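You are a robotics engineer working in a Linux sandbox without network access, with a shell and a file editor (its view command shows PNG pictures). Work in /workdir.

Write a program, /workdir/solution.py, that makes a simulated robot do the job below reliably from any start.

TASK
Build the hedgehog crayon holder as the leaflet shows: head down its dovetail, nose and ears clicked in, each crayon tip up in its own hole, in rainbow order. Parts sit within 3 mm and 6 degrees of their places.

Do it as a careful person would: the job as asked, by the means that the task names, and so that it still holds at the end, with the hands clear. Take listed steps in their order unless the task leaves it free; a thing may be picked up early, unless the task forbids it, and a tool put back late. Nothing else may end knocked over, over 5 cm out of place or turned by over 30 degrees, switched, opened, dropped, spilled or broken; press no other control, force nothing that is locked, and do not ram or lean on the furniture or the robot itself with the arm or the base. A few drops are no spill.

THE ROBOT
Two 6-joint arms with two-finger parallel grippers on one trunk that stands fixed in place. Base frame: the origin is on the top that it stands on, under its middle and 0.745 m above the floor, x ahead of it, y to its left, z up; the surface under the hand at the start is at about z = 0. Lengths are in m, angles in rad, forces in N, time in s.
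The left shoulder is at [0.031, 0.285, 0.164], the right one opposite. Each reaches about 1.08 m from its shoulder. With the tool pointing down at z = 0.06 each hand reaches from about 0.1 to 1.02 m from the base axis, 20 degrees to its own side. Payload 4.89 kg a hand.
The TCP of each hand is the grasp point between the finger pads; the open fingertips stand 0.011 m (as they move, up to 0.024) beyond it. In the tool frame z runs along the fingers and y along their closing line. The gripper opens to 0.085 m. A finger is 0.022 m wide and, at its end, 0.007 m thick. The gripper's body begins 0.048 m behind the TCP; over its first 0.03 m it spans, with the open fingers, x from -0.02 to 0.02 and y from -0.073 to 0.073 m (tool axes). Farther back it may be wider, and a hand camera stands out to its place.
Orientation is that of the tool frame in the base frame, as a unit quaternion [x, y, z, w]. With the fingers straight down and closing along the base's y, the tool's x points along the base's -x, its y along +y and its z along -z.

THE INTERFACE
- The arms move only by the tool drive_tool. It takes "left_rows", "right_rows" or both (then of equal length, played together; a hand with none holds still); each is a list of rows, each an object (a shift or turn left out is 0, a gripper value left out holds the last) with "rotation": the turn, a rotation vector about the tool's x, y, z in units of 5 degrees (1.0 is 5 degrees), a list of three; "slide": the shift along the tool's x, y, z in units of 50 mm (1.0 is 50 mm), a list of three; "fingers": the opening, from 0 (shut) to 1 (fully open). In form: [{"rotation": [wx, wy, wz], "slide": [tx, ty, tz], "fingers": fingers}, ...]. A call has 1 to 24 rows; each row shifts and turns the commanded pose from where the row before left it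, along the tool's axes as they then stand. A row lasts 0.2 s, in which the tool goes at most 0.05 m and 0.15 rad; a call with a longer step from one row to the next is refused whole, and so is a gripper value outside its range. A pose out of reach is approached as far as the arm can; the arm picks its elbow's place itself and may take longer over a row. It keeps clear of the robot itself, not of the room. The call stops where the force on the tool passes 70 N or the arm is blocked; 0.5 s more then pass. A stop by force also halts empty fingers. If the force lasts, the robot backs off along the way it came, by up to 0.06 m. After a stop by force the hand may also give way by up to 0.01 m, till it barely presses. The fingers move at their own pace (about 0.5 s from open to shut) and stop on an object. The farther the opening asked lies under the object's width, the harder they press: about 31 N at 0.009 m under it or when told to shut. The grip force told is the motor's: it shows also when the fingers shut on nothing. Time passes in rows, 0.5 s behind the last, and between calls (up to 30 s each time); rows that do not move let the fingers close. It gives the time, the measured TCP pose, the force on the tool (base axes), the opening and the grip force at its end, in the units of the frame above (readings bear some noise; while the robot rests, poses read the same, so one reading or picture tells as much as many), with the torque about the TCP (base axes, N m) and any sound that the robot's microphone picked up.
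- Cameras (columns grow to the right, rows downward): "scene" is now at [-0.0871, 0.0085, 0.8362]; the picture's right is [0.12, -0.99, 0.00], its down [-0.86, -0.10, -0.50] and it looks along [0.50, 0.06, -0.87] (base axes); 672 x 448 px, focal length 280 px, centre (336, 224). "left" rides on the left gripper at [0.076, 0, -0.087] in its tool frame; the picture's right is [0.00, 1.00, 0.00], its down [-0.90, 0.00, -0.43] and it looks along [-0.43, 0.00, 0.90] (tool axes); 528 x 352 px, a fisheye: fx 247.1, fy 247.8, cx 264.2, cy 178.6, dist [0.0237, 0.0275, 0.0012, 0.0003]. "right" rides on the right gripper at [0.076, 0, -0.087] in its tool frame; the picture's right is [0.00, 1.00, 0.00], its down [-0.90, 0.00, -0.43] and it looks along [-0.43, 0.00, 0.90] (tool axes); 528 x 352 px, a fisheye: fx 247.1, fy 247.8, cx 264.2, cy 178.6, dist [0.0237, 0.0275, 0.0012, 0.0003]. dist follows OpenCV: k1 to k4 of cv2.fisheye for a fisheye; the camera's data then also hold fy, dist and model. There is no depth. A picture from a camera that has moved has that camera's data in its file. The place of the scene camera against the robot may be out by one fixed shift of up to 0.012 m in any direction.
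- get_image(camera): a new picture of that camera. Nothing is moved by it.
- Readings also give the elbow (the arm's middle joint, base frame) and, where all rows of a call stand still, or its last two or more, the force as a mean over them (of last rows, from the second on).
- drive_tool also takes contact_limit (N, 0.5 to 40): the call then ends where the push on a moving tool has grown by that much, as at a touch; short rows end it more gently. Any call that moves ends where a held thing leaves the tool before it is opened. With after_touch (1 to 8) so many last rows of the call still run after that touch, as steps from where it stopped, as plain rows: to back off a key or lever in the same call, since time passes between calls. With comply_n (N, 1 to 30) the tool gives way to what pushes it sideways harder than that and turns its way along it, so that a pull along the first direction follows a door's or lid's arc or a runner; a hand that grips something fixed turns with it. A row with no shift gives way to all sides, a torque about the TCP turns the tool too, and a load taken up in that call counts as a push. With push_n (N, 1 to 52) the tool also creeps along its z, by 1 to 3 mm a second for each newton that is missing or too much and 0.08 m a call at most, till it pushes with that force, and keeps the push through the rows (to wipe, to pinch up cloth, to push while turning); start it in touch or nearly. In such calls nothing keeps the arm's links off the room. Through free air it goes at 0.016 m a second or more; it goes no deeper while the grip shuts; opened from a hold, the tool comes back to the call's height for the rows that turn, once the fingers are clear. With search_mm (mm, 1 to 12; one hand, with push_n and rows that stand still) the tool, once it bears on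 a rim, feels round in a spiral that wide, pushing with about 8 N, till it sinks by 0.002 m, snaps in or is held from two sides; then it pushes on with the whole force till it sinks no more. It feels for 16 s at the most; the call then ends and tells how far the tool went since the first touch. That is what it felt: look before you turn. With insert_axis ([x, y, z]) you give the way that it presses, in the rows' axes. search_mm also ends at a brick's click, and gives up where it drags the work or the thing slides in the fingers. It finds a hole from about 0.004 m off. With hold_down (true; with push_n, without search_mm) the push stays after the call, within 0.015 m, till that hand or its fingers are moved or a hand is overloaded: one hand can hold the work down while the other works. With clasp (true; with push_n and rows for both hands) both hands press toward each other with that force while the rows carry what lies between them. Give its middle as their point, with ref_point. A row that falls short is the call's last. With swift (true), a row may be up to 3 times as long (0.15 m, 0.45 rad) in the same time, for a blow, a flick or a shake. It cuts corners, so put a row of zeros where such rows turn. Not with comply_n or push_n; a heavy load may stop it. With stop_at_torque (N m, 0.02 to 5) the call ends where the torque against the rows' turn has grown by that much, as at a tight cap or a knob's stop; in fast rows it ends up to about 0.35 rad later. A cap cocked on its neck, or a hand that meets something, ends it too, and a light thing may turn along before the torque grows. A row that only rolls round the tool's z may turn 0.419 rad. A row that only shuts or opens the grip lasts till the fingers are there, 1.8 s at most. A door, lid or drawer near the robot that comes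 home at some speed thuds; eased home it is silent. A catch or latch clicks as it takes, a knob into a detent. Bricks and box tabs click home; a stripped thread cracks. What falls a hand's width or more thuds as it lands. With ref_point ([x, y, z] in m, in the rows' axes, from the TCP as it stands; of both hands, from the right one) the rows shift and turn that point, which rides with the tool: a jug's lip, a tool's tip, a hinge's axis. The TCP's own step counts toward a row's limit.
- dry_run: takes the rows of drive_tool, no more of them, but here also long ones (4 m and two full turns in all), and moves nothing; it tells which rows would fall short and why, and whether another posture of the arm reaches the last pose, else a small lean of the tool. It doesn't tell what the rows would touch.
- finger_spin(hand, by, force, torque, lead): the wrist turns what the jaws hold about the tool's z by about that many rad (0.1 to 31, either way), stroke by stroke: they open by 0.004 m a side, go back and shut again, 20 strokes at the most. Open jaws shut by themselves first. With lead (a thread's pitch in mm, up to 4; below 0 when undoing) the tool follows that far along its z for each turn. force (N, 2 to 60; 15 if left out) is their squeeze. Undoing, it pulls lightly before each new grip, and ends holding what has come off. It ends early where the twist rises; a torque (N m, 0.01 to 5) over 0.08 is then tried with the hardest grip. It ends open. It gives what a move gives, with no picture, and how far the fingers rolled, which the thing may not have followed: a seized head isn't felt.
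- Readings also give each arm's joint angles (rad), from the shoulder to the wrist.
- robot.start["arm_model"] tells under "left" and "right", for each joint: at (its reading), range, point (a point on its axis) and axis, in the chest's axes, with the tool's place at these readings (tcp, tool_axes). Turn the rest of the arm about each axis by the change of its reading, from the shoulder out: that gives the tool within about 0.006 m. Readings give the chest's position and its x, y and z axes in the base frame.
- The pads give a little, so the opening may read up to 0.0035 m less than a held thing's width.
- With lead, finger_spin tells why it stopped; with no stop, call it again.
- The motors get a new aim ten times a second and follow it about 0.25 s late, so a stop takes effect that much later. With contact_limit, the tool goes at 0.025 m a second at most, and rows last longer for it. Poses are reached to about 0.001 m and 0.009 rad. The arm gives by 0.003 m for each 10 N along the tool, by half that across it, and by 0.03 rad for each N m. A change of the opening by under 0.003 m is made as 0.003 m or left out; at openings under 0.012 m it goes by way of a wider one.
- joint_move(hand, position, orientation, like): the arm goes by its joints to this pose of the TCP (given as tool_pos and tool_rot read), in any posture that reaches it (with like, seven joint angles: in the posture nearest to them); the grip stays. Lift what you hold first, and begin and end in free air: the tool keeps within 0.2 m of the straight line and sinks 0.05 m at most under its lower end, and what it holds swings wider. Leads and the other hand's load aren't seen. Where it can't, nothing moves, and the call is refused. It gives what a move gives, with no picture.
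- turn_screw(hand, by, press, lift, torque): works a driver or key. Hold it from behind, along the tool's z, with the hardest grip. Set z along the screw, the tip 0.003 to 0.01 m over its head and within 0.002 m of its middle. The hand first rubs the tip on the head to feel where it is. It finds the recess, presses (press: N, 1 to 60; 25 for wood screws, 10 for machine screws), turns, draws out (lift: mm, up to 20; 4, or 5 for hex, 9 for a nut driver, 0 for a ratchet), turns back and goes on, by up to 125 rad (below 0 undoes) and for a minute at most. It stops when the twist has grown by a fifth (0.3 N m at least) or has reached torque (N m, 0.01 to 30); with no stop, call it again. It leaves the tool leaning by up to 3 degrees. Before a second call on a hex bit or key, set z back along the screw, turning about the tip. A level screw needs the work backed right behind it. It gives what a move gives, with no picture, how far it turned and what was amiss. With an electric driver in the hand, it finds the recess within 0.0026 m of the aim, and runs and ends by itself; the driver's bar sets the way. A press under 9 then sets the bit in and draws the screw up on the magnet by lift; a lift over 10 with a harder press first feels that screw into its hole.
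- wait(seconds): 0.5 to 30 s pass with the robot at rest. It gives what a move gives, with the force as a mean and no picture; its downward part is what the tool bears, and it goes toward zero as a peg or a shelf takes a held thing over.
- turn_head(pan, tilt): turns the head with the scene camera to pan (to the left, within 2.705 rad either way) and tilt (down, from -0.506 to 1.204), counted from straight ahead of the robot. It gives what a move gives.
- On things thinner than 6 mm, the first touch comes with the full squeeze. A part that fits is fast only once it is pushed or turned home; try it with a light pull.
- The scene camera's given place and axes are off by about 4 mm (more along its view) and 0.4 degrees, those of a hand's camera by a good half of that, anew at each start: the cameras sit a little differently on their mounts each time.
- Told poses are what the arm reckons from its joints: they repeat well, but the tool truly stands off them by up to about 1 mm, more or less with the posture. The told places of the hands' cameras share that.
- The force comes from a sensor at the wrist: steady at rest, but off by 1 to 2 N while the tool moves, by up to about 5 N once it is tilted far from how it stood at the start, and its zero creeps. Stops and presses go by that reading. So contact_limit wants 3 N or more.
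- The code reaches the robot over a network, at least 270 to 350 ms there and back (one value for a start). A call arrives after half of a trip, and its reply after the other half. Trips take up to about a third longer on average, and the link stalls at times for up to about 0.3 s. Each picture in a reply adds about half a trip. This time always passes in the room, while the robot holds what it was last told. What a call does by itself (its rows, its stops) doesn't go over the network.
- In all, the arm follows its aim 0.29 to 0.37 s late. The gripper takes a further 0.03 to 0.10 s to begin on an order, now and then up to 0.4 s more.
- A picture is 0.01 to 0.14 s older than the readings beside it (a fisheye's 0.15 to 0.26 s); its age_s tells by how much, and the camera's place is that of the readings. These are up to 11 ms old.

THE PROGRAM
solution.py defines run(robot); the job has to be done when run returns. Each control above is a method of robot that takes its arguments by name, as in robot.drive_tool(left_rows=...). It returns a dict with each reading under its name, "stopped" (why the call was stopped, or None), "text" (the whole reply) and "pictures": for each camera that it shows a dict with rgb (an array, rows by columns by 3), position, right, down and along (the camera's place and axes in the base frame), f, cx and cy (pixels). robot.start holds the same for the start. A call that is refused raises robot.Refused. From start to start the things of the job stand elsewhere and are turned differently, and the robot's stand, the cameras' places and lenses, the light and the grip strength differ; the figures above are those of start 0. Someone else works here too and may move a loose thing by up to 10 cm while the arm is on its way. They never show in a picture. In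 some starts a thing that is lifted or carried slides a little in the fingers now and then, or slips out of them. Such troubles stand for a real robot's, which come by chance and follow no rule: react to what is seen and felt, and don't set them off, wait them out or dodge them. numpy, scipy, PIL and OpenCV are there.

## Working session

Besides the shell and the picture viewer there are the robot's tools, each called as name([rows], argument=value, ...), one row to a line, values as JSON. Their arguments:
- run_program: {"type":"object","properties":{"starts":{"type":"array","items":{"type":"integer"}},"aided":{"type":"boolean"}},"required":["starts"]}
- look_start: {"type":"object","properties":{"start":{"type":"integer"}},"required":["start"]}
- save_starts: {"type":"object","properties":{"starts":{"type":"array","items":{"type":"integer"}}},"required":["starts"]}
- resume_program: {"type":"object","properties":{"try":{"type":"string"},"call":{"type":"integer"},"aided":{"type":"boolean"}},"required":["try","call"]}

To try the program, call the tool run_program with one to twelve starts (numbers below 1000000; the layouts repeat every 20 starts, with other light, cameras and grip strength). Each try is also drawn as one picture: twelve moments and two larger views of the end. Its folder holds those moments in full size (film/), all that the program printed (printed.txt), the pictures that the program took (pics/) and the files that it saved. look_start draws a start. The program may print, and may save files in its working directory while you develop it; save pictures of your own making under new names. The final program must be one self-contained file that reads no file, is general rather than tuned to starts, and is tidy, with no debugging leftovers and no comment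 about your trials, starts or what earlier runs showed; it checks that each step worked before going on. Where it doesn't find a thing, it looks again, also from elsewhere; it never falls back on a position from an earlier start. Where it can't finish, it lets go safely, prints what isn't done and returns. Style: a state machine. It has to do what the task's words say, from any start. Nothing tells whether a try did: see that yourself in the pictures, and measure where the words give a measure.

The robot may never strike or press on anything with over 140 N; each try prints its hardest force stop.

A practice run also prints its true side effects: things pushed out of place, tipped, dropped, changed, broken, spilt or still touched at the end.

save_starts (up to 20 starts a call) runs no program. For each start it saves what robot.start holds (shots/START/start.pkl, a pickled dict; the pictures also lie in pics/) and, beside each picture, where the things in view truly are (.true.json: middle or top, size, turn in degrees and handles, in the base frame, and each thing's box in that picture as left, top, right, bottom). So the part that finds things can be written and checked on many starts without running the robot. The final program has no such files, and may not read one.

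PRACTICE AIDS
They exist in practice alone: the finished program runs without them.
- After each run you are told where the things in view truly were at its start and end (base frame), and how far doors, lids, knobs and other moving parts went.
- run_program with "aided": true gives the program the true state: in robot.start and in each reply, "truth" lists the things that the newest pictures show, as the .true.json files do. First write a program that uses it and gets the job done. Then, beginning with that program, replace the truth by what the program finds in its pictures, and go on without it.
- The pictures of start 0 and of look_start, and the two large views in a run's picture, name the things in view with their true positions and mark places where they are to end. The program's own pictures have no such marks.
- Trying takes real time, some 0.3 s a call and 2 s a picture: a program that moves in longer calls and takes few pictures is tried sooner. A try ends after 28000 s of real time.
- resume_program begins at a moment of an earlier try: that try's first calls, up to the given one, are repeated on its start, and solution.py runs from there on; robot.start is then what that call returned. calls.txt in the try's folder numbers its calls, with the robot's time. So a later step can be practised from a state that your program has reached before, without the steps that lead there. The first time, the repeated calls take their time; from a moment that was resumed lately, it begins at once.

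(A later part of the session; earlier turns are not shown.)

```bash
cd /workdir && cat src/10_math.py src/15_kit.py src/20_view.py
```

```text
"""Builds the hedgehog crayon holder: head, nose, ears, then the crayons.

The parts are found with the hand cameras by fitting models of their shapes to
the pictures. Every grasp is planned against these models, and every step is
checked by touch and by sight before the state machine goes on.
"""
import itertools
import math

import cv2
import numpy as np
from scipy.optimize import least_squares, linear_sum_assignment
from scipy.spatial import ConvexHull, cKDTree
from scipy.spatial.distance import cdist
from scipy.spatial.transform import Rotation

MM = 1e-3
DEG = math.pi / 180
UP = np.array([0.0, 0.0, 1.0])


# ---------------------------------------------------------------- poses (4 x 4)

def unit(v):
    v = np.asarray(v, float)
    return v / np.maximum(np.linalg.norm(v, axis=-1, keepdims=True), 1e-12)


def frame(rotation=None, position=(0, 0, 0)):
    pose = np.eye(4)
    pose[:3, :3] = np.eye(3) if rotation is None else rotation
    pose[:3, 3] = position
    return pose


def shift(x=0.0, y=0.0, z=0.0):
    return frame(None, (x, y, z))


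def turn(x=0.0, y=0.0, z=0.0):
    """The pose that turns by the rotation vector (x, y, z)."""
    return frame(cv2.Rodrigues(np.array([x, y, z], float))[0])


def inverse(pose):
    return frame(pose[:3, :3].T, -pose[:3, :3].T @ pose[:3, 3])


def carry(pose, points):
    return np.asarray(points) @ pose[:3, :3].T + pose[:3, 3]


def rotation_vector(pose):
    return Rotation.from_matrix(pose[:3, :3]).as_rotvec()


def swing(axis):
    """The shortest rotation vector that takes the vertical to this axis."""
    across = np.cross(UP, axis)
    return unit(across) * math.atan2(np.linalg.norm(across), axis[2])


def level(yaw):
    return np.array([math.cos(yaw), math.sin(yaw), 0.0])


def wrapped(radians):
    return (radians + math.pi) % (2 * math.pi) - math.pi


def heading(vector):
    return math.atan2(vector[1], vector[0])


def pointing(axis, position):
    """The pose at this position that has its z along the axis and its y level."""
    return shift(*position) @ turn(z=heading(axis)) @ turn(y=angle(axis, UP))


def gap(a, b):
    return float(np.linalg.norm(a[:3, 3] - b[:3, 3]))


def angle(a, b):
    return math.acos(np.clip(unit(a) @ unit(b), -1, 1))


# ---------------------------------------------------------------- the kit's shapes

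class Shape:
    """Convex lumps and dark spots (x, y, z, normal, radius), given in millimetres.

    A spot with a zero normal is a ball.
    """

    def __init__(self, lumps, spots=(), spacing=3.0):
        self.lumps = [np.asarray(lump, float) * MM for lump in lumps]
        self.spots = [(np.array(s[:3]) * MM, unit(s[3:6]), s[6] * MM) for s in spots]
        self.skins = [surface(lump, spacing * MM) for lump in self.lumps]
        self.skin = np.concatenate(self.skins)
        self.middle = self.skin.mean(axis=0)


class Thing:
    """A shape with its believed pose (None while it is not found); its z under `sunk` is in a hole."""

    def __init__(self, name, shape, pose=None):
        self.name, self.shape, self.pose = name, shape, pose
        self.spots = list(shape.spots)
        self.sunk = -1.0

    @property
    def middle(self):
        return carry(self.pose, self.shape.middle)

    def is_seen(self, score, sights):
        return score > 0.4


def surface(corners, spacing):
    """Points about this far apart all over a convex lump."""
    points = [corners]
    for a, b, c in corners[ConvexHull(corners).simplices]:
        n = math.ceil(np.linalg.norm([b - a, c - a, c - b], axis=1).max() / spacing * 1.5)
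        u, v = np.mgrid[:n + 1, :n + 1].reshape(2, -1, 1) / n
        points.append((a + u * (b - a) + v * (c - a))[(u + v)[:, 0] < 1.001])
    points = np.concatenate(points)
    return points[np.unique(np.round(points / spacing), axis=0, return_index=True)[1]]


def block(x, y, z):
    return np.array(list(itertools.product(x, y, z)), float)


def lathe(*profile):
    """A body of revolution about z from (height, radius) pairs."""
    around = np.arange(32) * math.pi / 16
    return [(r * math.cos(a), r * math.sin(a), z) for z, r in profile for a in around]


def mirrored(points):
    return [(x, side * y, z) for x, y, z in points for side in (1, -1)]


def dome():
    """The hedgehog's body: an ellipsoid, cut flat underneath and in front."""
    points = []
    for t in np.linspace(math.acos(51.5 / 90), math.pi - 0.02, 36):
        s = math.sin(t)
        low = -math.asin(min(1.0, 10 / (48 * s)))
        points += [(90 * math.cos(t) - 51.5, 56 * s * math.cos(u), 10 + 48 * s * math.sin(u))
                   for u in np.linspace(low, math.pi - low, 36)]
    return points


# Body and head share one frame: on the board, under the mouth of the dovetail,
# x towards the snout and y to the hedgehog's left.
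# Crayon holes from head to tail: x, y and z of the rim, and the lean towards the tail.
CRAYON_HOLES = [(-30.85, 18.5, 52.5, -9.0), (-60.5, 18.5, 53.75, 1.3),
                (-89.2, 17.55, 49.8, 12.0), (-115.95, 15.55, 39.5, 23.8)]
HOLE_SPLAY = 14 * DEG
HOLE_DEPTH = 22 * MM
# The leaflet's order: colour, side of the hedgehog, hole.
CRAYON_PLAN = [("pink", -1, 3), ("purple", -1, 2), ("blue", -1, 1), ("teal", -1, 0),
               ("green", 1, 3), ("yellow", 1, 2), ("orange", 1, 1), ("red", 1, 0)]
CRAYON_HUES = {"red": 0, "orange": 18, "yellow": 45, "green": 109, "teal": 182, "blue": 222,
               "purple": 265, "pink": 335}
PEG_HOLES = {"nose": (56.5, 0.0, 16.1), "left ear": (11.1, 13.65, 40.0),
             "right ear": (11.1, -13.65, 40.0)}
STEM_LENGTH = 10.5 * MM
KNOB_LENGTH = 15.5 * MM
KNOB_RADIUS = 7.2 * MM
CRAYON_LENGTH = 88 * MM
CRAYON_RADIUS = 7 * MM
BOARD_TOP = 9 * MM
BOARD_HALF = np.array([155, 370]) * MM
RACK_DEPTH = 17 * MM
RACK_HOLES = [(x * MM, y * MM) for x in (65, -35) for y in (-156, -202, -248, -294)]

BODY = Shape([dome()], [
    (x, side * y, z, (x + 51.5) / 90 ** 2, side * y / 56 ** 2, (z - 10) / 48 ** 2, 7.6)
    for _, side, hole in CRAYON_PLAN for x, y, z, _ in [CRAYON_HOLES[hole]]], spacing=4)
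HEAD = Shape(
    [mirrored([(x, y, z) for x in (0.2, 21.8) for y, z in ((25, 0), (27, 5), (27, 35), (23, 40))]
              + [(44, 12, 0), (44, 14, 5), (44, 14, 17), (44, 4, 23.5)]),
     mirrored([(x, y, z) for x in (39, 60) for y, z in ((9.5, 0), (11.4, 4), (11.4, 11), (7.5, 16))]
              + [(66.5, 5, 0), (66.5, 7, 4), (66.5, 7, 9), (66.5, 3, 13.5)]),
     mirrored([(x, y, z) for x, y in ((0.2, 6.9), (-9.9, 11)) for z in (9.5, 40)])],
    [(*hole, 0, 0, 1, 3.5) for hole in PEG_HOLES.values()]
    + [(32.5, side * 9.55, 32.7, 0, 0, 0, 2.6) for side in (1, -1)])
# A peg's frame is at its shoulder with z towards the knob; a crayon's at its foot.
PEG = Shape([lathe((0, 6.7), (0.6, 7.2), (9.5, 7.2), (12, 6.5), (14, 4.8), (15.2, 2.6), (15.5, 0.5)),
             lathe((-10.5, 2.6), (-9.8, 3.3), (0, 3.3))], spacing=2)
CRAYON = Shape([lathe((0, 6.5), (0.6, 7), (73, 7)), lathe((73, 5.8), (88, 1.8))])
RACKS = Shape([block(x, (-308, -142), (0, 17)) for x in ((51, 78), (-50, -24))]
              + [block((-40.5, -20.5), (142.5, 258.5), (0, 12))])
LEAFLET = Shape([[(x, y + side, z) for side in (-30, 30) for x, z in ((0, 0), (193, 0), (147, 265))]
                 for y in range(-180, 181, 60)], spacing=8)


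# ---------------------------------------------------------------- the gripper's shape

WRIST_TO_TCP = 0.242
FINGER_HALF = 11 * MM
FULL_OPENING = 85 * MM


def fingertip(width):
    """How far the fingertips stand beyond the TCP at this opening."""
    return math.sqrt(57.5 ** 2 - (width / MM / 2 - 5.6) ** 2) * MM - 33 * MM


def gripper_boxes(width):
    """Rows of (low corner, high corner, room wanted) for the half of the hand at y > 0."""
    w, tip = width / MM / 2, fingertip(width) / MM
    return np.array([
        (-11, w, tip - 19, 11, w + 7.5, tip, 0),
        (-11, w, tip - 38, 11, w + 13, tip - 19, 1),
        (-14, w, tip - 58, 14, w + 32, tip - 38, 2),
        (-20, 0, -100, 20, max(62, w + 31), -44, 4),
        (-42, 0, -150, 42, 42, -65, 6),
        (0, 0, -135, 100, 25, -72, 8)]) * MM


# ---------------------------------------------------------------- pictures

class View:
    """A picture from a hand camera; `mount` corrects the camera's told place."""

    def __init__(self, camera, picture, mount, tool, width):
        self.camera = camera
        self.image = picture["rgb"].astype(np.float32)
        u, _, vt = np.linalg.svd(np.array([picture[k] for k in ("right", "down", "along")]).T)
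        self.told = frame(u @ vt, picture["position"])
        self.focal = np.array([picture["f"], picture["fy"]])
        self.centre = np.array([picture["cx"], picture["cy"]])
        self.lens = np.r_[np.asarray(picture["dist"], float)[::-1], 1.0]
        self.tool = tool
        self.remount(mount)
        self.free = self.outside_of_hand(width)

    def remount(self, mount):
        self.pose = self.told @ shift(*mount[:3]) @ turn(*mount[3:])
        self.eye = self.pose[:3, 3]

    def project(self, points):
        local = (np.asarray(points) - self.eye) @ self.pose[:3, :3]
        radius = np.hypot(local[..., 0], local[..., 1]) + 1e-12
        off_axis = np.minimum(np.arctan2(radius, local[..., 2]), 1.6)
        bent = off_axis * np.polyval(self.lens, off_axis ** 2)
        return local[..., :2] * (bent / radius)[..., None] * self.focal + self.centre

    def colours(self, pixels):
        pixels = np.asarray(pixels, np.float32)
        return cv2.remap(self.image, pixels.reshape(len(pixels), -1, 2), None, cv2.INTER_CUBIC,
                         borderMode=cv2.BORDER_REPLICATE).reshape(*pixels.shape[:-1], 3)

    def outside_of_hand(self, width):
        free = np.zeros(self.image.shape[:2], np.uint8)
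        cv2.circle(free, tuple(self.centre.astype(int).tolist()), 278, 1, -1)
        for box in gripper_boxes(width)[:4]:
            for side in (1, -1):
                corners = block(*(np.linspace(a, b, 4) for a, b in zip(box[:3], box[3:6])))
                self.paint(free, carry(self.tool, corners * (1, side, 1)), 0)
        return cv2.erode(free, np.ones((3, 3), np.uint8), iterations=2,
                         borderType=cv2.BORDER_CONSTANT, borderValue=0)

    def paint(self, mask, points, value):
        cv2.fillConvexPoly(mask, cv2.convexHull(np.round(self.project(points)).astype(np.int32)), value)

    def mask(self, hiding, depth=np.inf):
        """Where neither the hand nor a part of these things nearer than `depth` is in the way."""
        free = np.ones_like(self.free)
        for thing in hiding:
            for skin in thing.shape.skins:
                points = carry(thing.pose, skin)
                points = points[np.linalg.norm(points - self.eye, axis=1) < depth]
                points = points[unit(points - self.eye) @ self.pose[:3, 2] > 0.3]
                if len(points):
                    self.paint(free, points, 0)
        return cv2.erode(free, np.ones((3, 3), np.uint8)) & self.free


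def inside(mask, pixels):
    column = np.clip(np.round(pixels[..., 0]).astype(int), 0, mask.shape[1] - 1)
    row = np.clip(np.round(pixels[..., 1]).astype(int), 0, mask.shape[0] - 1)
    return mask[row, column] > 0
```

```bash
cd /workdir && cat src/30_find.py src/32_fit.py
```

```text
# ---------------------------------------------------------------- searching the pictures

class Chart:
    """A level grid onto which views are redrawn, so that they can be searched together."""

    CELL = 1.25 * MM

    def __init__(self, sights, middle, half):
        cells = np.ceil(2 * np.broadcast_to(half, 2) / self.CELL).astype(int)
        self.grid = np.asarray(middle)[:2] - half + self.CELL * np.moveaxis(np.indices(cells), 0, -1)
        self.sights = sights

    def points(self, height, stride=1):
        return np.dstack([self.grid, np.broadcast_to(height, self.grid.shape[:2])])[::stride, ::stride]

    def layer(self, height, measure, stride=1):
        """A measure of the colours at this height; near and steep views count most."""
        points = self.points(height, stride)
        total, weights = 0.0, 3.0
        for view, mask in self.sights:
            pixels = view.project(points)
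            ray = points - view.eye
            weight = inside(mask, pixels) * ray[..., 2] ** 2 / np.sum(ray ** 2, axis=-1) ** 2
            total += weight * measure(view.colours(pixels))
            weights += weight
        return (total / weights).astype(np.float32)

    def search(self, probes, yaws, floor, least, allowed=True):
        """The pose on the floor at which the probes (layer, x, y) have their highest mean."""
        best, pose = least, None
        for yaw in yaws:
            offsets = carry(turn(z=yaw), [(x, y, 0) for _, x, y in probes]) / self.CELL
            total = sum(slid(layer, *offset[:2]) for (layer, _, _), offset in zip(probes, offsets))
            total = np.where(allowed, total / len(probes), -np.inf)
            cell = np.unravel_index(total.argmax(), total.shape)
            if total[cell] > best:
                best, pose = total[cell], shift(*self.grid[cell], floor) @ turn(z=yaw)
        return pose


def slid(layer, rows, columns):
    return cv2.warpAffine(layer, np.array([[1.0, 0, -columns], [0, 1.0, -rows]]), layer.shape[::-1],
                          flags=cv2.INTER_NEAREST)


def coolness(colours):
    """High on the mat and on paper, low on wood."""
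    blurred = cv2.GaussianBlur(colours, (0, 0), 1.5)
    return np.clip((blurred[..., 2] + 5) / (blurred[..., 0] + 5), 0.6, 1.0) - 0.8


def darkness(radius, powers):
    """A measure of how much darker a disc is than nearly all of the ring around it.

    The powers of red, green and blue say what counts as dark.
    """
    cells = radius / Chart.CELL

    def measure(colours):
        grey = np.exp(np.log(cv2.GaussianBlur(colours, (0, 0), 0.7).clip(0) + 10) @ np.float32(powers))
        core, soft = (cv2.GaussianBlur(grey, (0, 0), cells * share) for share in (0.5, 0.25))
        ring = np.sort([slid(soft, 1.7 * cells * math.cos(a), 1.7 * cells * math.sin(a))
                        for a in np.arange(8) * math.pi / 4], axis=0)[2]
        return np.clip(1 - core / (ring + 1e-3), 0, 0.5)
    return measure


def search_board(chart):
    cool = chart.layer(BOARD_TOP / 2, coolness)
    probes = []
    for layer, half in ((cool, BOARD_HALF - 4 * MM), (-cool, BOARD_HALF + 4 * MM)):
        for along, side in itertools.product(np.linspace(-0.9, 0.9, 7), (1, -1)):
            probes += [(layer, *(half * (along, side))), (layer, *(half * (side, along)))]
    return chart.search(probes, np.arange(-15, 16) * DEG, BOARD_TOP, 0.04)


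def search_leaflet(chart, board):
    """The leaflet's foot is a pale edge on the table beyond the board."""
    cool = chart.layer(0.0, coolness)
    probes = [(sign * cool, sign * 4 * MM, y * MM) for y in range(-200, 201, 40) for sign in (1, -1)]
    probes += [(-cool, 6 * MM, side * y * MM) for y in (216, 230, 250) for side in (1, -1)]
    beyond = (chart.grid - board[:2, 3]) @ board[:2, 0] - BOARD_HALF[0]
    return chart.search(probes, np.arange(-15, 16) * DEG, 0.0, 0.04, (beyond > 0.005) & (beyond < 0.15))


def search_spots(chart, spots):
    """The pose on the board of the thing that has these dark spots."""
    layers, probes = {}, []
    for (x, y, z), _, radius in spots:
        key = (round(z / (4 * MM)), radius)
        if key not in layers:
            layers[key] = chart.layer(BOARD_TOP + z, darkness(radius, (1, 0, 0)))
        probes.append((layers[key], x, y))
    return chart.search(probes, np.arange(0, 360, 3) * DEG, BOARD_TOP, 0.18)


def search_wood(chart, board):
    """The middle of the largest patch of bare wood on the board."""
    points = chart.points(BOARD_TOP)
    on_board = np.all(np.abs(carry(inverse(board), points)[..., :2]) < BOARD_HALF - 10 * MM, axis=-1)
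    wood = (chart.layer(BOARD_TOP + 0.025, coolness) < -0.04) & on_board
    layer = cv2.GaussianBlur(np.float32(wood), (0, 0), 0.02 / Chart.CELL)
    return points[np.unravel_index(layer.argmax(), layer.shape)]


def search_knobs(chart, room):
    """Places on the floor that look like a peg's knob, the likeliest first, with their contrast."""
    height = cv2.GaussianBlur(room.floor(chart.points(0.0)), (0, 0), 8) + KNOB_RADIUS
    layer = cv2.GaussianBlur(chart.layer(height, darkness(KNOB_RADIUS, (-1.5, 2.5, 0))), (0, 0), 1.5)
    peaks = (layer == cv2.dilate(layer, np.ones((9, 9), np.uint8))) & (layer > 0.16)
    return sorted(zip(chart.points(height)[peaks], layer[peaks]), key=lambda knob: -knob[1])


def colour_error(colours, name):
    """How far the hue and saturation are from those of this crayon."""
    colours = np.asarray(colours, np.float32)
    hsv = cv2.cvtColor(colours.clip(1).reshape(-1, 1, 3), cv2.COLOR_RGB2HSV).reshape(colours.shape)
    wanted = (0.5 if name == "pink" else 0.8) * np.exp(1j * DEG * CRAYON_HUES[name])
    return np.abs(hsv[..., 1] * np.exp(1j * DEG * hsv[..., 0]) - wanted)


def colour_at(points, sights):
    """The usual colour that is seen at these points."""
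    samples = [np.zeros((1, 3))]
    for view, mask in sights:
        pixels = view.project(points)
        samples.append(view.colours(pixels)[inside(mask, pixels)])
    return np.median(np.concatenate(samples), axis=0)


def search_colour(chart, name):
    """The middle and the axis of the longest rod of a crayon's colour, however it lies."""
    heights = np.arange(6, 120, 5) * MM
    cloud = np.concatenate([
        chart.points(z, 2)[chart.layer(z, lambda c: colour_error(c, name) < 0.25, 2) > 0.7] for z in heights])
    if len(cloud) < 20:
        return None
    tree = cKDTree(cloud)
    rod = cloud[tree.query_ball_point(cloud, 0.02, return_length=True).argmax()]
    for _ in range(3):
        near = cloud[tree.query_ball_point(rod, 0.06)]
        rod = near.mean(axis=0)
    return rod, np.linalg.svd(near - rod, full_matrices=False)[2][0]


# ---------------------------------------------------------------- fitting shapes to pictures

LEVEL = (3, 3, 0, 0, 0, 3)     # the leeway of a thing that can only slide about, in base axes
LOOSE = (3, 3, 3, 10, 10, 10)


def outline(view, thing, step):
    """Points of the thing on its outline in this view, their pixels and the outline's normals."""
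    eye = carry(inverse(thing.pose), view.eye)
    axes = turn(*swing(unit(thing.shape.middle - eye)))[:3, :3]

    def flat(points):
        local = (points - eye) @ axes
        return local[:, :2] / np.maximum(local[:, 2:], 1e-3) * view.focal[0]

    rings = [lump[cv2.convexHull(flat(lump).astype(np.float32), returnPoints=False).ravel()]
             for lump in thing.shape.lumps]
    rings = [np.r_[ring, ring[:1]] for ring in rings]
    pairs = []
    for ring in rings:
        length = np.r_[0, np.cumsum(np.linalg.norm(np.diff(flat(ring), axis=0), axis=1))]
        at = np.arange(step / 2, length[-1], max(step, length[-1] / 150))
        pair = np.array([np.array([np.interp(at + nudge, length, c) for c in ring.T]).T
                         for nudge in (0, -0.4, 0.4)])
        for other in rings:
            if other is not ring:
                corners = flat(other)
                outward = unit(np.diff(corners, axis=0))[:, ::-1] * (1, -1)
                beyond = np.sum((flat(pair[0])[:, None] - corners[:-1]) * outward, axis=-1)
                pair = pair[:, beyond.max(axis=1) > 1]
        pairs.append(pair)
    pairs = np.concatenate(pairs, axis=1)
    pairs = pairs[:, pairs[0, :, 2] > thing.sunk + 1 * MM]
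    pixels = view.project(carry(thing.pose, pairs))
    return pairs[0], pixels[0], unit(pixels[2] - pixels[1])[:, ::-1] * (1, -1)


def nearest_edges(view, pixels, normals, span):
    """How far along each normal the clearest edge lies, and how clear it is (0 to 1)."""
    steps = np.arange(-span - 1, span + 1.01, 0.25)
    lines = pixels[:, None] + normals[:, None] * steps[:, None]
    sideways = normals[:, None, ::-1] * (0.7, -0.7)
    profile = sum(view.colours(lines + k * sideways) for k in (-1, 0, 1)) / 3
    slope = np.linalg.norm(profile[:, 6:] - profile[:, :-6], axis=-1)
    slope /= np.linalg.norm(profile.mean(axis=1), axis=-1)[:, None] + 40
    steps, rows = steps[3:-3], np.arange(len(pixels))
    peak = np.argmax(slope * np.exp(-0.5 * (steps / span) ** 2), axis=1)
    for _ in range(3):
        peak = np.clip(peak, 1, len(steps) - 2)
        before, top, after = (slope[rows, peak + k] for k in (-1, 0, 1))
        summit = steps[peak] + 0.125 * np.clip((before - after) / np.minimum(before - 2 * top + after, -1e-9), -2, 2)
        peak += (after > top).astype(int) - (before > top)
    return summit, np.minimum(top / 0.2, 1)


def spot_rim(view, pose, spot, free):
    """A spot's pixel and its rim around that, or None if the view has no plain sight of it."""
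    centre, normal, radius = spot
    sight = unit(carry(inverse(pose), view.eye) - centre)
    facing = normal if normal.any() else sight
    middle = view.project(carry(pose, centre))
    rim = view.project(carry(pose @ shift(*centre) @ turn(*swing(facing)), lathe((0, radius)))) - middle
    plain = facing @ sight > 0.7 and sight[2] > 0.2 and inside(free, middle + 1.3 * rim).all()
    return (middle, rim) if plain else None


def spot_centre(view, middle, rim, span):
    """The pixel at the middle of the dark spot that has this rim, or None."""
    size = np.linalg.norm(rim, axis=1)
    around = np.round(middle).astype(int) + np.mgrid[-span:span + 1, -span:span + 1].reshape(2, -1).T
    core, ring = (view.colours(around[:, None] + share * rim[::4])[..., 0] for share in (0.5, 1.6))
    darker = 1 - (core.mean(axis=1) + 10) / (np.sort(ring, axis=1)[:, 1] + 10)
    middle = around[darker.argmax()].astype(float)
    shares = np.linspace(0, 1.8, 37)
    for _ in range(3):
        profile = view.colours(middle + rim[:, None] * shares[:, None])[..., 0]
        level = (np.quantile(profile[:, :12], 0.3) + profile[:, 24:].max(axis=1, keepdims=True)) / 2
        index = np.argmax(profile[:, 8:] > level, axis=1) + 8
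        low, high = (profile[np.arange(len(rim)), index + k] for k in (-1, 0))
        reach = (shares[index] - 0.05 * np.clip((high - level[:, 0]) / (high - low + 1e-6), 0, 1)) * size
        design = np.c_[unit(rim), size]
        weight = np.ones(len(rim))
        for _ in range(3):
            solution = np.linalg.lstsq(design * weight[:, None], reach * weight, rcond=None)[0]
            misfit = np.abs(design @ solution - reach)
            weight = 1 / np.hypot(1, misfit / 0.3)
        middle += np.clip(solution[:2], -2, 2)
    plain = darker.max() > 0.3 and 0.65 < solution[2] < 1.35 and np.median(misfit) < 0.2 + 0.03 * size.mean()
    return middle if plain else None


def fit(thing, sights, leeway, reach=4 * MM, mount=None):
    """Moves the thing until its outline and spots match the views; returns how well (0 to 1).

    `leeway` is the likely error of its pose, in mm along and degrees about its own axes, and
    `reach` how far to look for its edges. A `mount` is that of the views, and is corrected too.
    """
    sigma = np.r_[np.multiply(leeway, [MM] * 3 + [DEG] * 3), [3 * MM] * 3, [0.5 * DEG] * 3]
    moving = np.flatnonzero(np.r_[leeway, [mount is not None] * 6])
    axes = frame(None if leeway == LEVEL else thing.pose[:3, :3], thing.middle)
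    start, state, values = inverse(axes) @ thing.pose, np.zeros(12), np.zeros(len(moving))

    def place(values):
        state[moving] = values * sigma[moving]
        thing.pose = axes @ shift(*state[:3]) @ turn(*state[3:6]) @ start
        if mount is not None:
            mount[:] = state[6:]
            for view, _ in sights:
                view.remount(mount)

    def misfits(values, marks, scale):
        place(values)
        errors = np.concatenate(
            [weights * np.sum((view.project(carry(thing.pose, points)) - pixels) * normals, axis=1)
             for view, points, pixels, normals, weights in marks])
        return np.r_[errors * np.sqrt(2 / (1 + np.hypot(1, errors / scale))), 0.3 * values]

    for share in (1, 0.6, 0.3, 0):
        marks, matched, sought = [], 0.0, 0.0
        for view, free in sights:
            span = max(2, round(share * reach * view.focal[0] / np.linalg.norm(thing.middle - view.eye)))
            points, pixels, normals = outline(view, thing, 1.5)
            shown = inside(free, pixels)
            sought += max(shown.sum(), 0.4 * len(shown))
            if shown.any():
                points, pixels, normals = points[shown], pixels[shown], normals[shown]
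                offsets, clarity = nearest_edges(view, pixels, normals, span)
                matched += clarity @ np.exp(-0.5 * offsets ** 2)
                marks.append((view, points, pixels + normals * offsets[:, None], normals,
                              clarity * (0.1 if thing.shape.spots else 0.4)))
            for spot in thing.spots:
                rim = spot_rim(view, thing.pose, spot, free)
                pixel = rim and spot_centre(view, *rim, span)
                sought += 20 * bool(rim)
                if pixel is not None:
                    matched += 20
                    marks.append((view, spot[0], pixel, np.eye(2), 1.0))
        if not marks:
            return 0.0
        values = least_squares(misfits, values, args=(marks, 0.25 + share), max_nfev=6).x
        place(values)
    return matched / sought


def best_fit(shape, poses, sights, leeway, reach=4 * MM):
    """How well the shape fits from the best of these poses on, and the pose that it ends in."""
    things = [Thing("guess", shape, pose) for pose in poses]
    scores = [fit(thing, sights, leeway, reach) for thing in things]
    return max(scores), things[int(np.argmax(scores))].pose
```

```bash
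cd /workdir && cat src/40_arm.py src/45_parts.py
```

```text
# ---------------------------------------------------------------- the arms

class Trouble(Exception):
    """A step went wrong in a way that a fresh look and another try may mend."""


class Room:
    """What a hand must keep clear of: the given things, the board and the table."""

    def __init__(self, things, board):
        skins = [carry(t.pose, t.shape.skin) for t in things if t.pose is not None]
        self.points = np.concatenate(skins + [np.full((1, 3), 9.0)])
        self.tree = cKDTree(self.points)
        self.board = board

    def floor(self, points):
        if self.board is None:
            return np.full(np.shape(points)[:-1], BOARD_TOP)
        local = carry(inverse(self.board), points)[..., :2]
        return BOARD_TOP * np.all(np.abs(local) < BOARD_HALF + 2 * MM, axis=-1)

    def distance(self, points):
        return float(self.tree.query(points, distance_upper_bound=0.12)[0].min())

    def around_hand(self, tool, width):
        """The hand's least spare room towards things, and towards the floor."""
        boxes = gripper_boxes(width)
        near = self.points[self.tree.query_ball_point(carry(tool, (0.02, 0, -0.06)), 0.16)]
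        local = carry(inverse(tool), near)
        local[:, 1] = np.abs(local[:, 1])
        beyond = np.maximum(boxes[:, None, :3] - local, local - boxes[:, None, 3:6])
        spare = np.linalg.norm(np.maximum(beyond, 0), axis=-1) + np.minimum(beyond.max(axis=-1), 0)
        corners = carry(tool, [block((b[0], b[3]), (-b[4], b[4]), (b[2], b[5])) for b in boxes])
        height = corners[..., 2] - self.floor(corners) - boxes[:, 6:]
        return float((spare - boxes[:, 6:]).min(initial=0.1)), float(height.min())


BARE_BOARD = Room([], None)


def row(twist, slide):
    return {"rotation": (twist / (5 * DEG)).tolist(), "slide": (slide / (50 * MM)).tolist()}


class Arm:
    """One arm with its hand and camera."""

    RESOLUTION = 1 * MM
    MARGIN = 0.018
    LINK_ROOM, ROBOT_ROOM = 0.06, 0.135
    ROLL_LIMIT = 2.98

    def __init__(self, robot, name):
        self.robot, self.name = robot, name
        self.reply = robot.start
        self.aim = self.pose
        self.mount = np.zeros(6)
        self.calibrated = False
        self.load = None
        self.grasp = None
        self.snapped = False
        model = robot.start["arm_model"][name]
        joints = np.array(model["point"]) + robot.start["chest position"]
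        self.base = joints[0]
        self.shoulder_offset, self.forearm_offset, self.wrist_offset = (
            (joints[i] - self.base) @ unit(model["axis"][1]) for i in (1, 4, 5))
        self.upper_arm, self.forearm = 0.425, 0.392
        self.side = math.copysign(1.0, self.base[1])
        self.rest = shift(0.40, self.side * 0.52, 0.34) @ hand(0)
        twin = self.links(self.rest).reshape(-1, 3) * (1, -1, 1)
        self.rest_of_robot = cKDTree(np.r_[twin, np.linspace(0 * UP, 0.8 * UP, 20)])

    def read(self, key):
        return self.reply[f"{self.name}_{key}"]

    @property
    def pose(self):
        return frame(Rotation.from_quat(self.read("tool_rot")).as_matrix(), self.read("tool_pos"))

    @property
    def width(self):
        return min(self.read("width"), FULL_OPENING)

    @property
    def yaw(self):
        return heading(self.aim[:3, 1]) - math.pi / 2

    # -- kinematics

    def wrist(self, position, along):
        """The wrist's centre, the axis of the elbow and the axis of the fifth joint."""
        centre = position - WRIST_TO_TCP * along
        out = centre - self.base
        bearing = heading(out) - math.asin(np.clip(self.wrist_offset / np.hypot(*out[:2]), -1, 1))
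        hinge = np.array([-math.sin(bearing), math.cos(bearing), 0.0])
        return centre, hinge, unit(np.cross(along, hinge))

    def roll(self, tool):
        fifth = self.wrist(tool[:3, 3], tool[:3, 2])[2]
        return math.atan2(fifth @ tool[:3, 1], -fifth @ tool[:3, 0])

    def rolled(self, position, along, roll):
        fifth = self.wrist(position, along)[2]
        x = np.cross(along, fifth) * -math.sin(roll) - fifth * math.cos(roll)
        return frame(np.c_[x, np.cross(along, x), along], position)

    def links(self, tool):
        """Points along each link from the arm's foot to the camera, or None if the pose is out of reach."""
        centre, hinge, fifth = self.wrist(tool[:3, 3], tool[:3, 2])
        knee = centre - 0.1 * fifth
        end = knee + (self.forearm_offset - self.wrist_offset) * hinge
        start = self.base + self.forearm_offset * hinge
        outward = np.cross(hinge, UP)
        reach = np.linalg.norm(end - start)
        if (not 0.17 < reach < 0.79 or (end - start) @ outward < 0.04
                or (centre - start) @ outward < 0.14 or abs(self.roll(tool)) > self.ROLL_LIMIT):
            return None
        lift = math.acos((reach ** 2 + self.upper_arm ** 2 - self.forearm ** 2)
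                         / (2 * reach * self.upper_arm))
        elbow = start + self.upper_arm * carry(turn(*(-lift * hinge)), unit(end - start))
        aside = (self.shoulder_offset - self.forearm_offset) * hinge
        ends = np.array([
            (self.base * (1, 1, 0), self.base), (self.base, start + 1.2 * aside), (start + aside, elbow + aside),
            (elbow, end), (end - 0.02 * unit(knee - end), knee), (knee - 0.015 * fifth, centre + 0.015 * fifth),
            (centre - 0.025 * tool[:3, 2], centre + 0.08 * tool[:3, 2]),
            carry(tool, [(0, 0, -0.14), (0, 0, 0)]), carry(tool, [(0, 0, -0.1), (0.08, 0, -0.1)])])
        return np.linspace(ends[:, 0], ends[:, 1], 10, axis=1)

    def fits(self, tool, room):
        """Whether the arm reaches this pose with its links clear of the room and of the robot."""
        links = self.links(tool)
        if links is None:
            return False
        inner, outer, whole_hand = (links[a:b].reshape(-1, 3) for a, b in ((0, 3), (3, 7), (6, 9)))
        return (outer[:, 2].min() > self.LINK_ROOM + BOARD_TOP and room.distance(outer) > self.LINK_ROOM
                and self.rest_of_robot.query(links)[0].min() > self.ROBOT_ROOM
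                and cdist(inner, whole_hand).min() > self.ROBOT_ROOM)

    def spare(self, tool, room, width):
        """The least spare room of the hand and its load on the way through the air."""
        spare = min(room.around_hand(tool, width))
        if self.load:
            skin = carry(tool @ self.grasp, self.load.shape.skin)
            spare = min(spare, room.distance(skin), skin[:, 2].min() - BOARD_TOP)
        return spare

    def line(self, start, goal):
        """Poses from start to goal that never wind the wrist through its stop."""
        ends = [np.r_[t[:3, 3], swing(-t[:3, 2]), self.roll(t)] for t in (start, goal)]
        change = ends[1] - ends[0]
        count = math.ceil(max(gap(start, goal) / 0.02, np.linalg.norm(change[3:]) / 0.1, 1))
        return [self.rolled(x[:3], -turn(*x[3:6])[:3, 2], x[6])
                for x in np.linspace(ends[0], ends[1], count + 1)[1:]]

    def route(self, goal, room, opening):
        """The lowest way up, across and down that keeps clear of things, or None."""
        start, widths = self.aim, (self.width, opening)
        least = [min(self.MARGIN, self.spare(end, room, width) - 1.5 * MM)
                 for end, width in zip((start, goal), widths)]
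        low, high = sorted((start[2, 3], goal[2, 3]))
        for height in np.r_[np.arange(high, 0.45, 0.015), np.arange(high - 0.03, low, -0.03)]:
            over = [shift(z=max(height - end[2, 3], 0)) @ end for end in (start, goal)]
            across = self.line(*over)
            if all(self.spare(pose, room, width) >= self.MARGIN and self.fits(pose, room)
                   for pose in across for width in set(widths)):
                up, down = self.line(start, over[0]), self.line(over[1], goal)
                if all(self.spare(pose, room, width) >= limit
                       for leg, width, limit in zip((up, down), widths, least) for pose in leg):
                    return up, across, down
        return None

    # -- motion

    def rows(self, poses, step=0.04):
        """The rows that take the aim through these poses."""
        rows = []
        for pose in poses:
            change = inverse(self.aim) @ pose
            twist = rotation_vector(change)
            count = math.ceil(max(gap(self.aim, pose) / step, np.linalg.norm(twist) / 0.14) - 1e-6)
            rows += [row(twist / count, carry(turn(*(-twist * i / count)), change[:3, 3] / count))
                     for i in range(count)]
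            self.aim = pose
        return rows

    def drive(self, rows, **options):
        """Plays the rows; tells whether they ended at a touch."""
        for first in range(0, len(rows), 24):
            self.reply = self.robot.drive_tool(**{f"{self.name}_rows": rows[first:first + 24]}, **options)
            self.snapped |= "snap" in self.reply["text"]
            stopped = self.reply["stopped"] or ""
            if self.load:
                self.load.pose = self.pose @ self.grasp
                if "left the tool" in stopped or self.width < 5 * MM:
                    self.load, self.aim = None, self.pose
                    raise Trouble("it slipped out of the fingers")
            if "as was asked" in stopped:
                return True
            if stopped:
                self.aim = self.pose
                raise Trouble(f"the {self.name} hand was stopped: {stopped}")
        return False

    def glide(self, rows):
        """Plays rows through free air, and takes note of an error that the arm can make good."""
        self.drive(rows + [{}])
        if np.linalg.norm(rotation_vector(inverse(self.aim) @ self.pose)) > 0.8 * DEG:
            self.aim = frame(self.pose[:3, :3], self.aim[:3, 3])
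        tip = self.grasp[:3, 3] if self.load else np.zeros(3)
        error = carry(self.pose, tip) - carry(self.aim, tip)
        self.aim = shift(*np.where(np.abs(error) > 0.6 * self.RESOLUTION, error, 0)) @ self.aim
        if np.linalg.norm(error) > 8 * MM:
            raise Trouble(f"the {self.name} hand fell short of its aim")

    def move(self, goal, step=0.012):
        self.glide(self.rows([goal], step))

    def feel(self, start, goal, step, force):
        """Moves from start to goal in short rows; tells whether it met that force on the way."""
        touched = self.drive(self.rows([start], 4 * MM) + self.rows([goal], step), contact_limit=force)
        if touched:
            way = unit(goal[:3, 3] - start[:3, 3])
            self.aim = shift(*(way * ((self.pose - goal)[:3, 3] @ way))) @ goal
        return touched

    def reaches(self, poses):
        """Asks the robot whether the arm would get through these poses."""
        poses = [self.aim] + poses[::-math.ceil(len(poses) / 24)][::-1]
        steps = [inverse(a) @ b for a, b in zip(poses, poses[1:])]
        rows = [row(rotation_vector(step), step[:3, 3]) for step in steps]
        return "fall short" not in self.robot.dry_run(**{f"{self.name}_rows": rows})["text"]

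    def travel(self, goal, room, opening=None, then=()):
        """Goes to the goal through free air, setting the opening aloft; tells whether there was a way."""
        legs = self.route(goal, room, self.width if opening is None else opening)
        if not legs or not self.reaches([*itertools.chain(*legs), *then]):
            return False
        up, across, down = (self.rows(leg) for leg in legs)
        if opening is not None and abs(opening - self.width) > 2 * MM:
            across += [{} for _ in range(4 - len(across))]
            across[0]["fingers"] = opening / FULL_OPENING
        self.glide(up + across + down)
        return True

    def set_opening(self, width):
        self.drive([{"fingers": width / FULL_OPENING}])

    def picture(self):
        picture = self.robot.get_image(camera=self.name)["pictures"][self.name]
        return View(self.name, picture, self.mount, self.pose, self.width)


HAND_DOWN = turn(y=math.pi)
CAMERA = np.array([0.076, 0.0, -0.087])


def hand(yaw, pitch=0.0):
    """A hand pointing down, leaning back towards `yaw`, with its camera on the other side."""
    return turn(z=yaw) @ turn(y=pitch) @ HAND_DOWN


# ---------------------------------------------------------------- the parts

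BOTTOM, BACK, FLANK = (0, 0, -1), (-1, 0, 0), (1, 0, 0)


class Hold:
    """A way to hold a part: the tool's pose in its frame, and the widths open and shut.

    It is given by the tool's attitude and the place of the fingertips' edge, in millimetres.
    """

    def __init__(self, attitude, edge, opening, width=14):
        self.opening, self.width = opening * MM, width * MM
        self.pose = shift(*np.multiply(edge, MM)) @ attitude @ shift(z=-fingertip(self.width))


def leaning(lean, flip=0):
    """The attitude of a hand that leans from a part's z and closes along its y."""
    return hand(0, -lean * DEG) @ turn(z=flip * DEG)


def all_round(closing, point, depth, opening, width):
    """Holds across two parallel faces of the head from all sides, the fingertips `depth` beyond the point."""
    attitudes = [closing @ leaning(lean, flip) for lean in range(0, 360, 15) for flip in (0, 180)]
    holds = [Hold(attitude, point + depth * attitude[:3, 2], opening, width) for attitude in attitudes]
    head = Room([Thing("head", HEAD, np.eye(4))], None)
    return [hold for hold in holds if head.around_hand(hold.pose, hold.opening)[0] > 1 * MM]


def pinches(bearings, point, offsets, opening):
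    """Holds on a lying round part from above, closing at these bearings from straight across."""
    leans = ((90, 5.5, 0), (90, 3, 0), (70, 2, -3), (110, 2, 3), (50, -2, -7), (130, -2, 7))
    return [Hold(about @ leaning(lean, flip), carry(about, (depth, 0, offset + lag)) + (0, 0, point), opening)
            for about in (turn(x=bearing * DEG) for bearing in bearings)
            for (lean, depth, lag), offset, flip in itertools.product(leans, offsets, (0, 180))]


def around(step, stretch, count):
    """Offsets from an expected place, the nearest first; errors along x are `stretch` times as likely."""
    grid = itertools.product(range(-4, 5), repeat=2)
    return step * MM * np.array(sorted(grid, key=lambda p: math.hypot(p[0], stretch * p[1]))[:count])


class Part(Thing):
    """A loose piece and where it belongs: at `seat` in its host, which it leaves along the seat's z."""

    fitting_holds = ()    # holds from which it can be put into its seat
    moving_holds = ()     # holds that only serve to lay it down elsewhere
    rests = [FLANK]       # the sides that it can lie on, the handiest first
    lays = [(FLANK, FLANK)]    # ways to lay it down: the side that is put down, and the one it comes to lie on
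    spins = np.array([0, 1, -1, 2, -2, 3, -3, 4, -4, 5, -5, 6]) * 30 * DEG    # turns that change nothing
    entry = 0.0           # the height above the seat at which it meets its host
    caught = 0.0          # the height under which it stays in when it is let go
    standoff = 0.0        # how far above the entry it is lined up
    lead_in = (0, 0)      # the offset at which it comes down to the entry
    offsets = ()          # the offsets at which it is then tried
    wriggle = 0.0         # the radius on which it is rubbed round where it sticks at the entry
    way_out = 0.0         # how far the opened hand backs off
    seated_to = -1.0      # its z under which it is hidden once it is seated
    top = None            # where to press it
    slack = None          # its leeway in the fingers
    play = None           # its leeway in the seat
    clicks = False
    bearing = 17.5 * DEG  # how far off the fingers' line the camera sees well while it is held

    def __init__(self, name, shape, host, seat, spot=None):
        super().__init__(name, shape)
        self.host, self.seat, self.spot = host, seat, spot
        self.leeway = None
        self.placed = self.pressed = self.home = self.reviewed = False
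        self.tries = 0

    @property
    def goal(self):
        return self.host.pose @ self.seat

    def resting(self, place, attitude, side):
        """The pose nearest to this attitude in which it lies at this place with this side down."""
        attitude = frame(attitude[:3, :3])
        pose = turn(*-swing(-carry(attitude, unit(side)))) @ attitude @ shift(*-self.shape.middle)
        return shift(*place) @ shift(z=-carry(pose, np.concatenate(self.shape.lumps))[:, 2].min()) @ pose

    def side_down(self):
        return min(self.rests, key=lambda side: self.pose[2, :3] @ unit(side))

    def may_be_fitted(self):
        """Only from lying flat on its handiest side is its place in the fingers known well enough."""
        return self.pose[2, :3] @ self.rests[0] < -0.9999

    def can_lay(self, side, grasp, opening):
        """Whether a hand with this grasp can put that side down on the board."""
        tool = self.resting(BOARD_TOP * UP, np.eye(4), side) @ inverse(grasp)
        return tool[2, 2] < -0.48 and BARE_BOARD.around_hand(tool, opening)[1] > -1 * MM

    def turning_holds(self, side):
        """For each way to lay it down that is a step on from lying on this side, the holds that allow it."""
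        handier = self.rests[:min(self.rests.index(side), 2)]
        return [[hold for hold in self.moving_holds if self.can_lay(first, inverse(hold.pose), hold.opening)]
                for first, last in self.lays if last in handier]


class Head(Part):
    """Its back is laid against the body before it goes down, as the dovetail is widest there."""

    fitting_holds = [Hold(leaning(0, 180), (14, 0, z), opening, 54) for z in (8.5, 13.5, 17.5) for opening in (72, 64)]
    moving_holds = sum((all_round(*faces) for faces in (
        (turn(), (12, 0, 20), 10, 68, 54), (turn(), (12, 0, 20), 2, 62, 54), (turn(), (5, 0, 20), 6, 62, 54),
        (turn(), (21, 0, 20), 6, 62, 54), (turn(), (56, 0, 9), 5, 33, 23),
        (turn(z=90 * DEG), (28, 0, 12), 7, 85, 76),
        (turn(x=90 * DEG), (10, 0, 20), 10, 54, 40), (turn(x=90 * DEG), (10, 0, 20), 0, 48, 40))), [])
    rests = [BOTTOM, BACK, (0.51, 0, 0.86), (0.02, 0, 1), *mirrored([(0.38, 0.93, 0), (0, 1, 0), (-0.85, 0.53, 0)])]
    lays = ([((math.tan(tilt * DEG), 0, -1), BOTTOM) for tilt in (0, 15, -15, 30, -30, 42, 54)]
            + [((-1, y, 0), BACK) for y in (0, 0.2, -0.2)] + [(side, side) for side in rests[2:]])
    spins = [0.0]
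    entry, caught, standoff, way_out = 41.5 * MM, 24 * MM, 18 * MM, 45 * MM
    lead_in = (3 * MM, 0)
    offsets = [(-1.4 * MM, y * MM) for y in (0, 1, -1, 2, -2)]
    top = (10 * MM, 0, 40 * MM)
    slack, play = (2, 0.5, 2, 0, 2, 0.5), (2, 2, 0, 0, 0, 2)
    bearing = 0.0


class Peg(Part):
    fitting_holds = [Hold(leaning(35), (-3.3, 0, 1.7), opening) for opening in (28, 22)]
    moving_holds = (pinches([0], 6, (0, 5, -5), 28) + pinches([0], 6, (0, 5, -5), 20)
                    + pinches((90, 60, -60), 2.5, (0, 6, -6), 33) + pinches((30, -30), 3, (0, 6, -6), 26))
    entry, caught, standoff, way_out = STEM_LENGTH, 9 * MM, 20 * MM, 25 * MM
    offsets, wriggle = around(1.6, 1.6, 11), 1 * MM
    seated_to, top = -1.5 * MM, (0, 0, KNOB_LENGTH)
    slack, play = (0, 0.3, 2, 0, 0, 0), (0.3, 0.3, 0.1, 0, 0, 0)
    clicks = True

    def is_seen(self, score, sights):
        return score > 0.5


class Crayon(Part):
    fitting_holds = [Hold(leaning(0), (0, 0, 46), 32), Hold(leaning(0), (0, 0, 52), 24)] + [
        Hold(leaning(lean), (5.5 - 11 * math.cos(lean * DEG), 0, 52), opening)
        for lean in (45, 55) for opening in (30, 22)]
    moving_holds = pinches([0], 42, (0, 13, -14, 26, -28), 30) + pinches([0], 42, (0, 13, -14, 26, -28, -38), 20)
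    rests = [FLANK, BOTTOM]
    entry, caught, standoff, way_out = HOLE_DEPTH, 10 * MM, 50 * MM, 55 * MM
    offsets, wriggle = around(1.8, 1.3, 11), 1.2 * MM
    seated_to, top = HOLE_DEPTH, (0, 0, CRAYON_LENGTH)
    slack, play = (0.7, 0.3, 1.5, 0.2, 0.5, 0), (1, 1, 1, 2, 2, 0)

    def colour_error(self, sights):
        return colour_error(colour_at(carry(self.pose, np.outer(np.linspace(0.03, 0.08, 12), UP)), sights), self.name)

    def is_seen(self, score, sights):
        return score > 0.25 and self.colour_error(sights) < 0.33

    def may_be_fitted(self):
        return True


def kit(body):
    """The parts in the leaflet's order."""
    head = Head("head", HEAD, body, shift(-0.5 * MM))
    parts = [head] + [Peg(name, PEG, head, shift(*spot[0]) @ turn(z=math.pi), spot)
                      for name, spot in zip(PEG_HOLES, head.spots)]
    for (colour, side, hole), spot in zip(CRAYON_PLAN, body.spots):
        axis = unit([-math.tan(CRAYON_HOLES[hole][3] * DEG), side * math.tan(HOLE_SPLAY), 1])
        seat = shift(*spot[0]) @ turn(*swing(axis)) @ turn(z=math.pi) @ shift(z=-HOLE_DEPTH)
        parts.append(Crayon(colour, CRAYON, body, seat, spot))
    return parts
```

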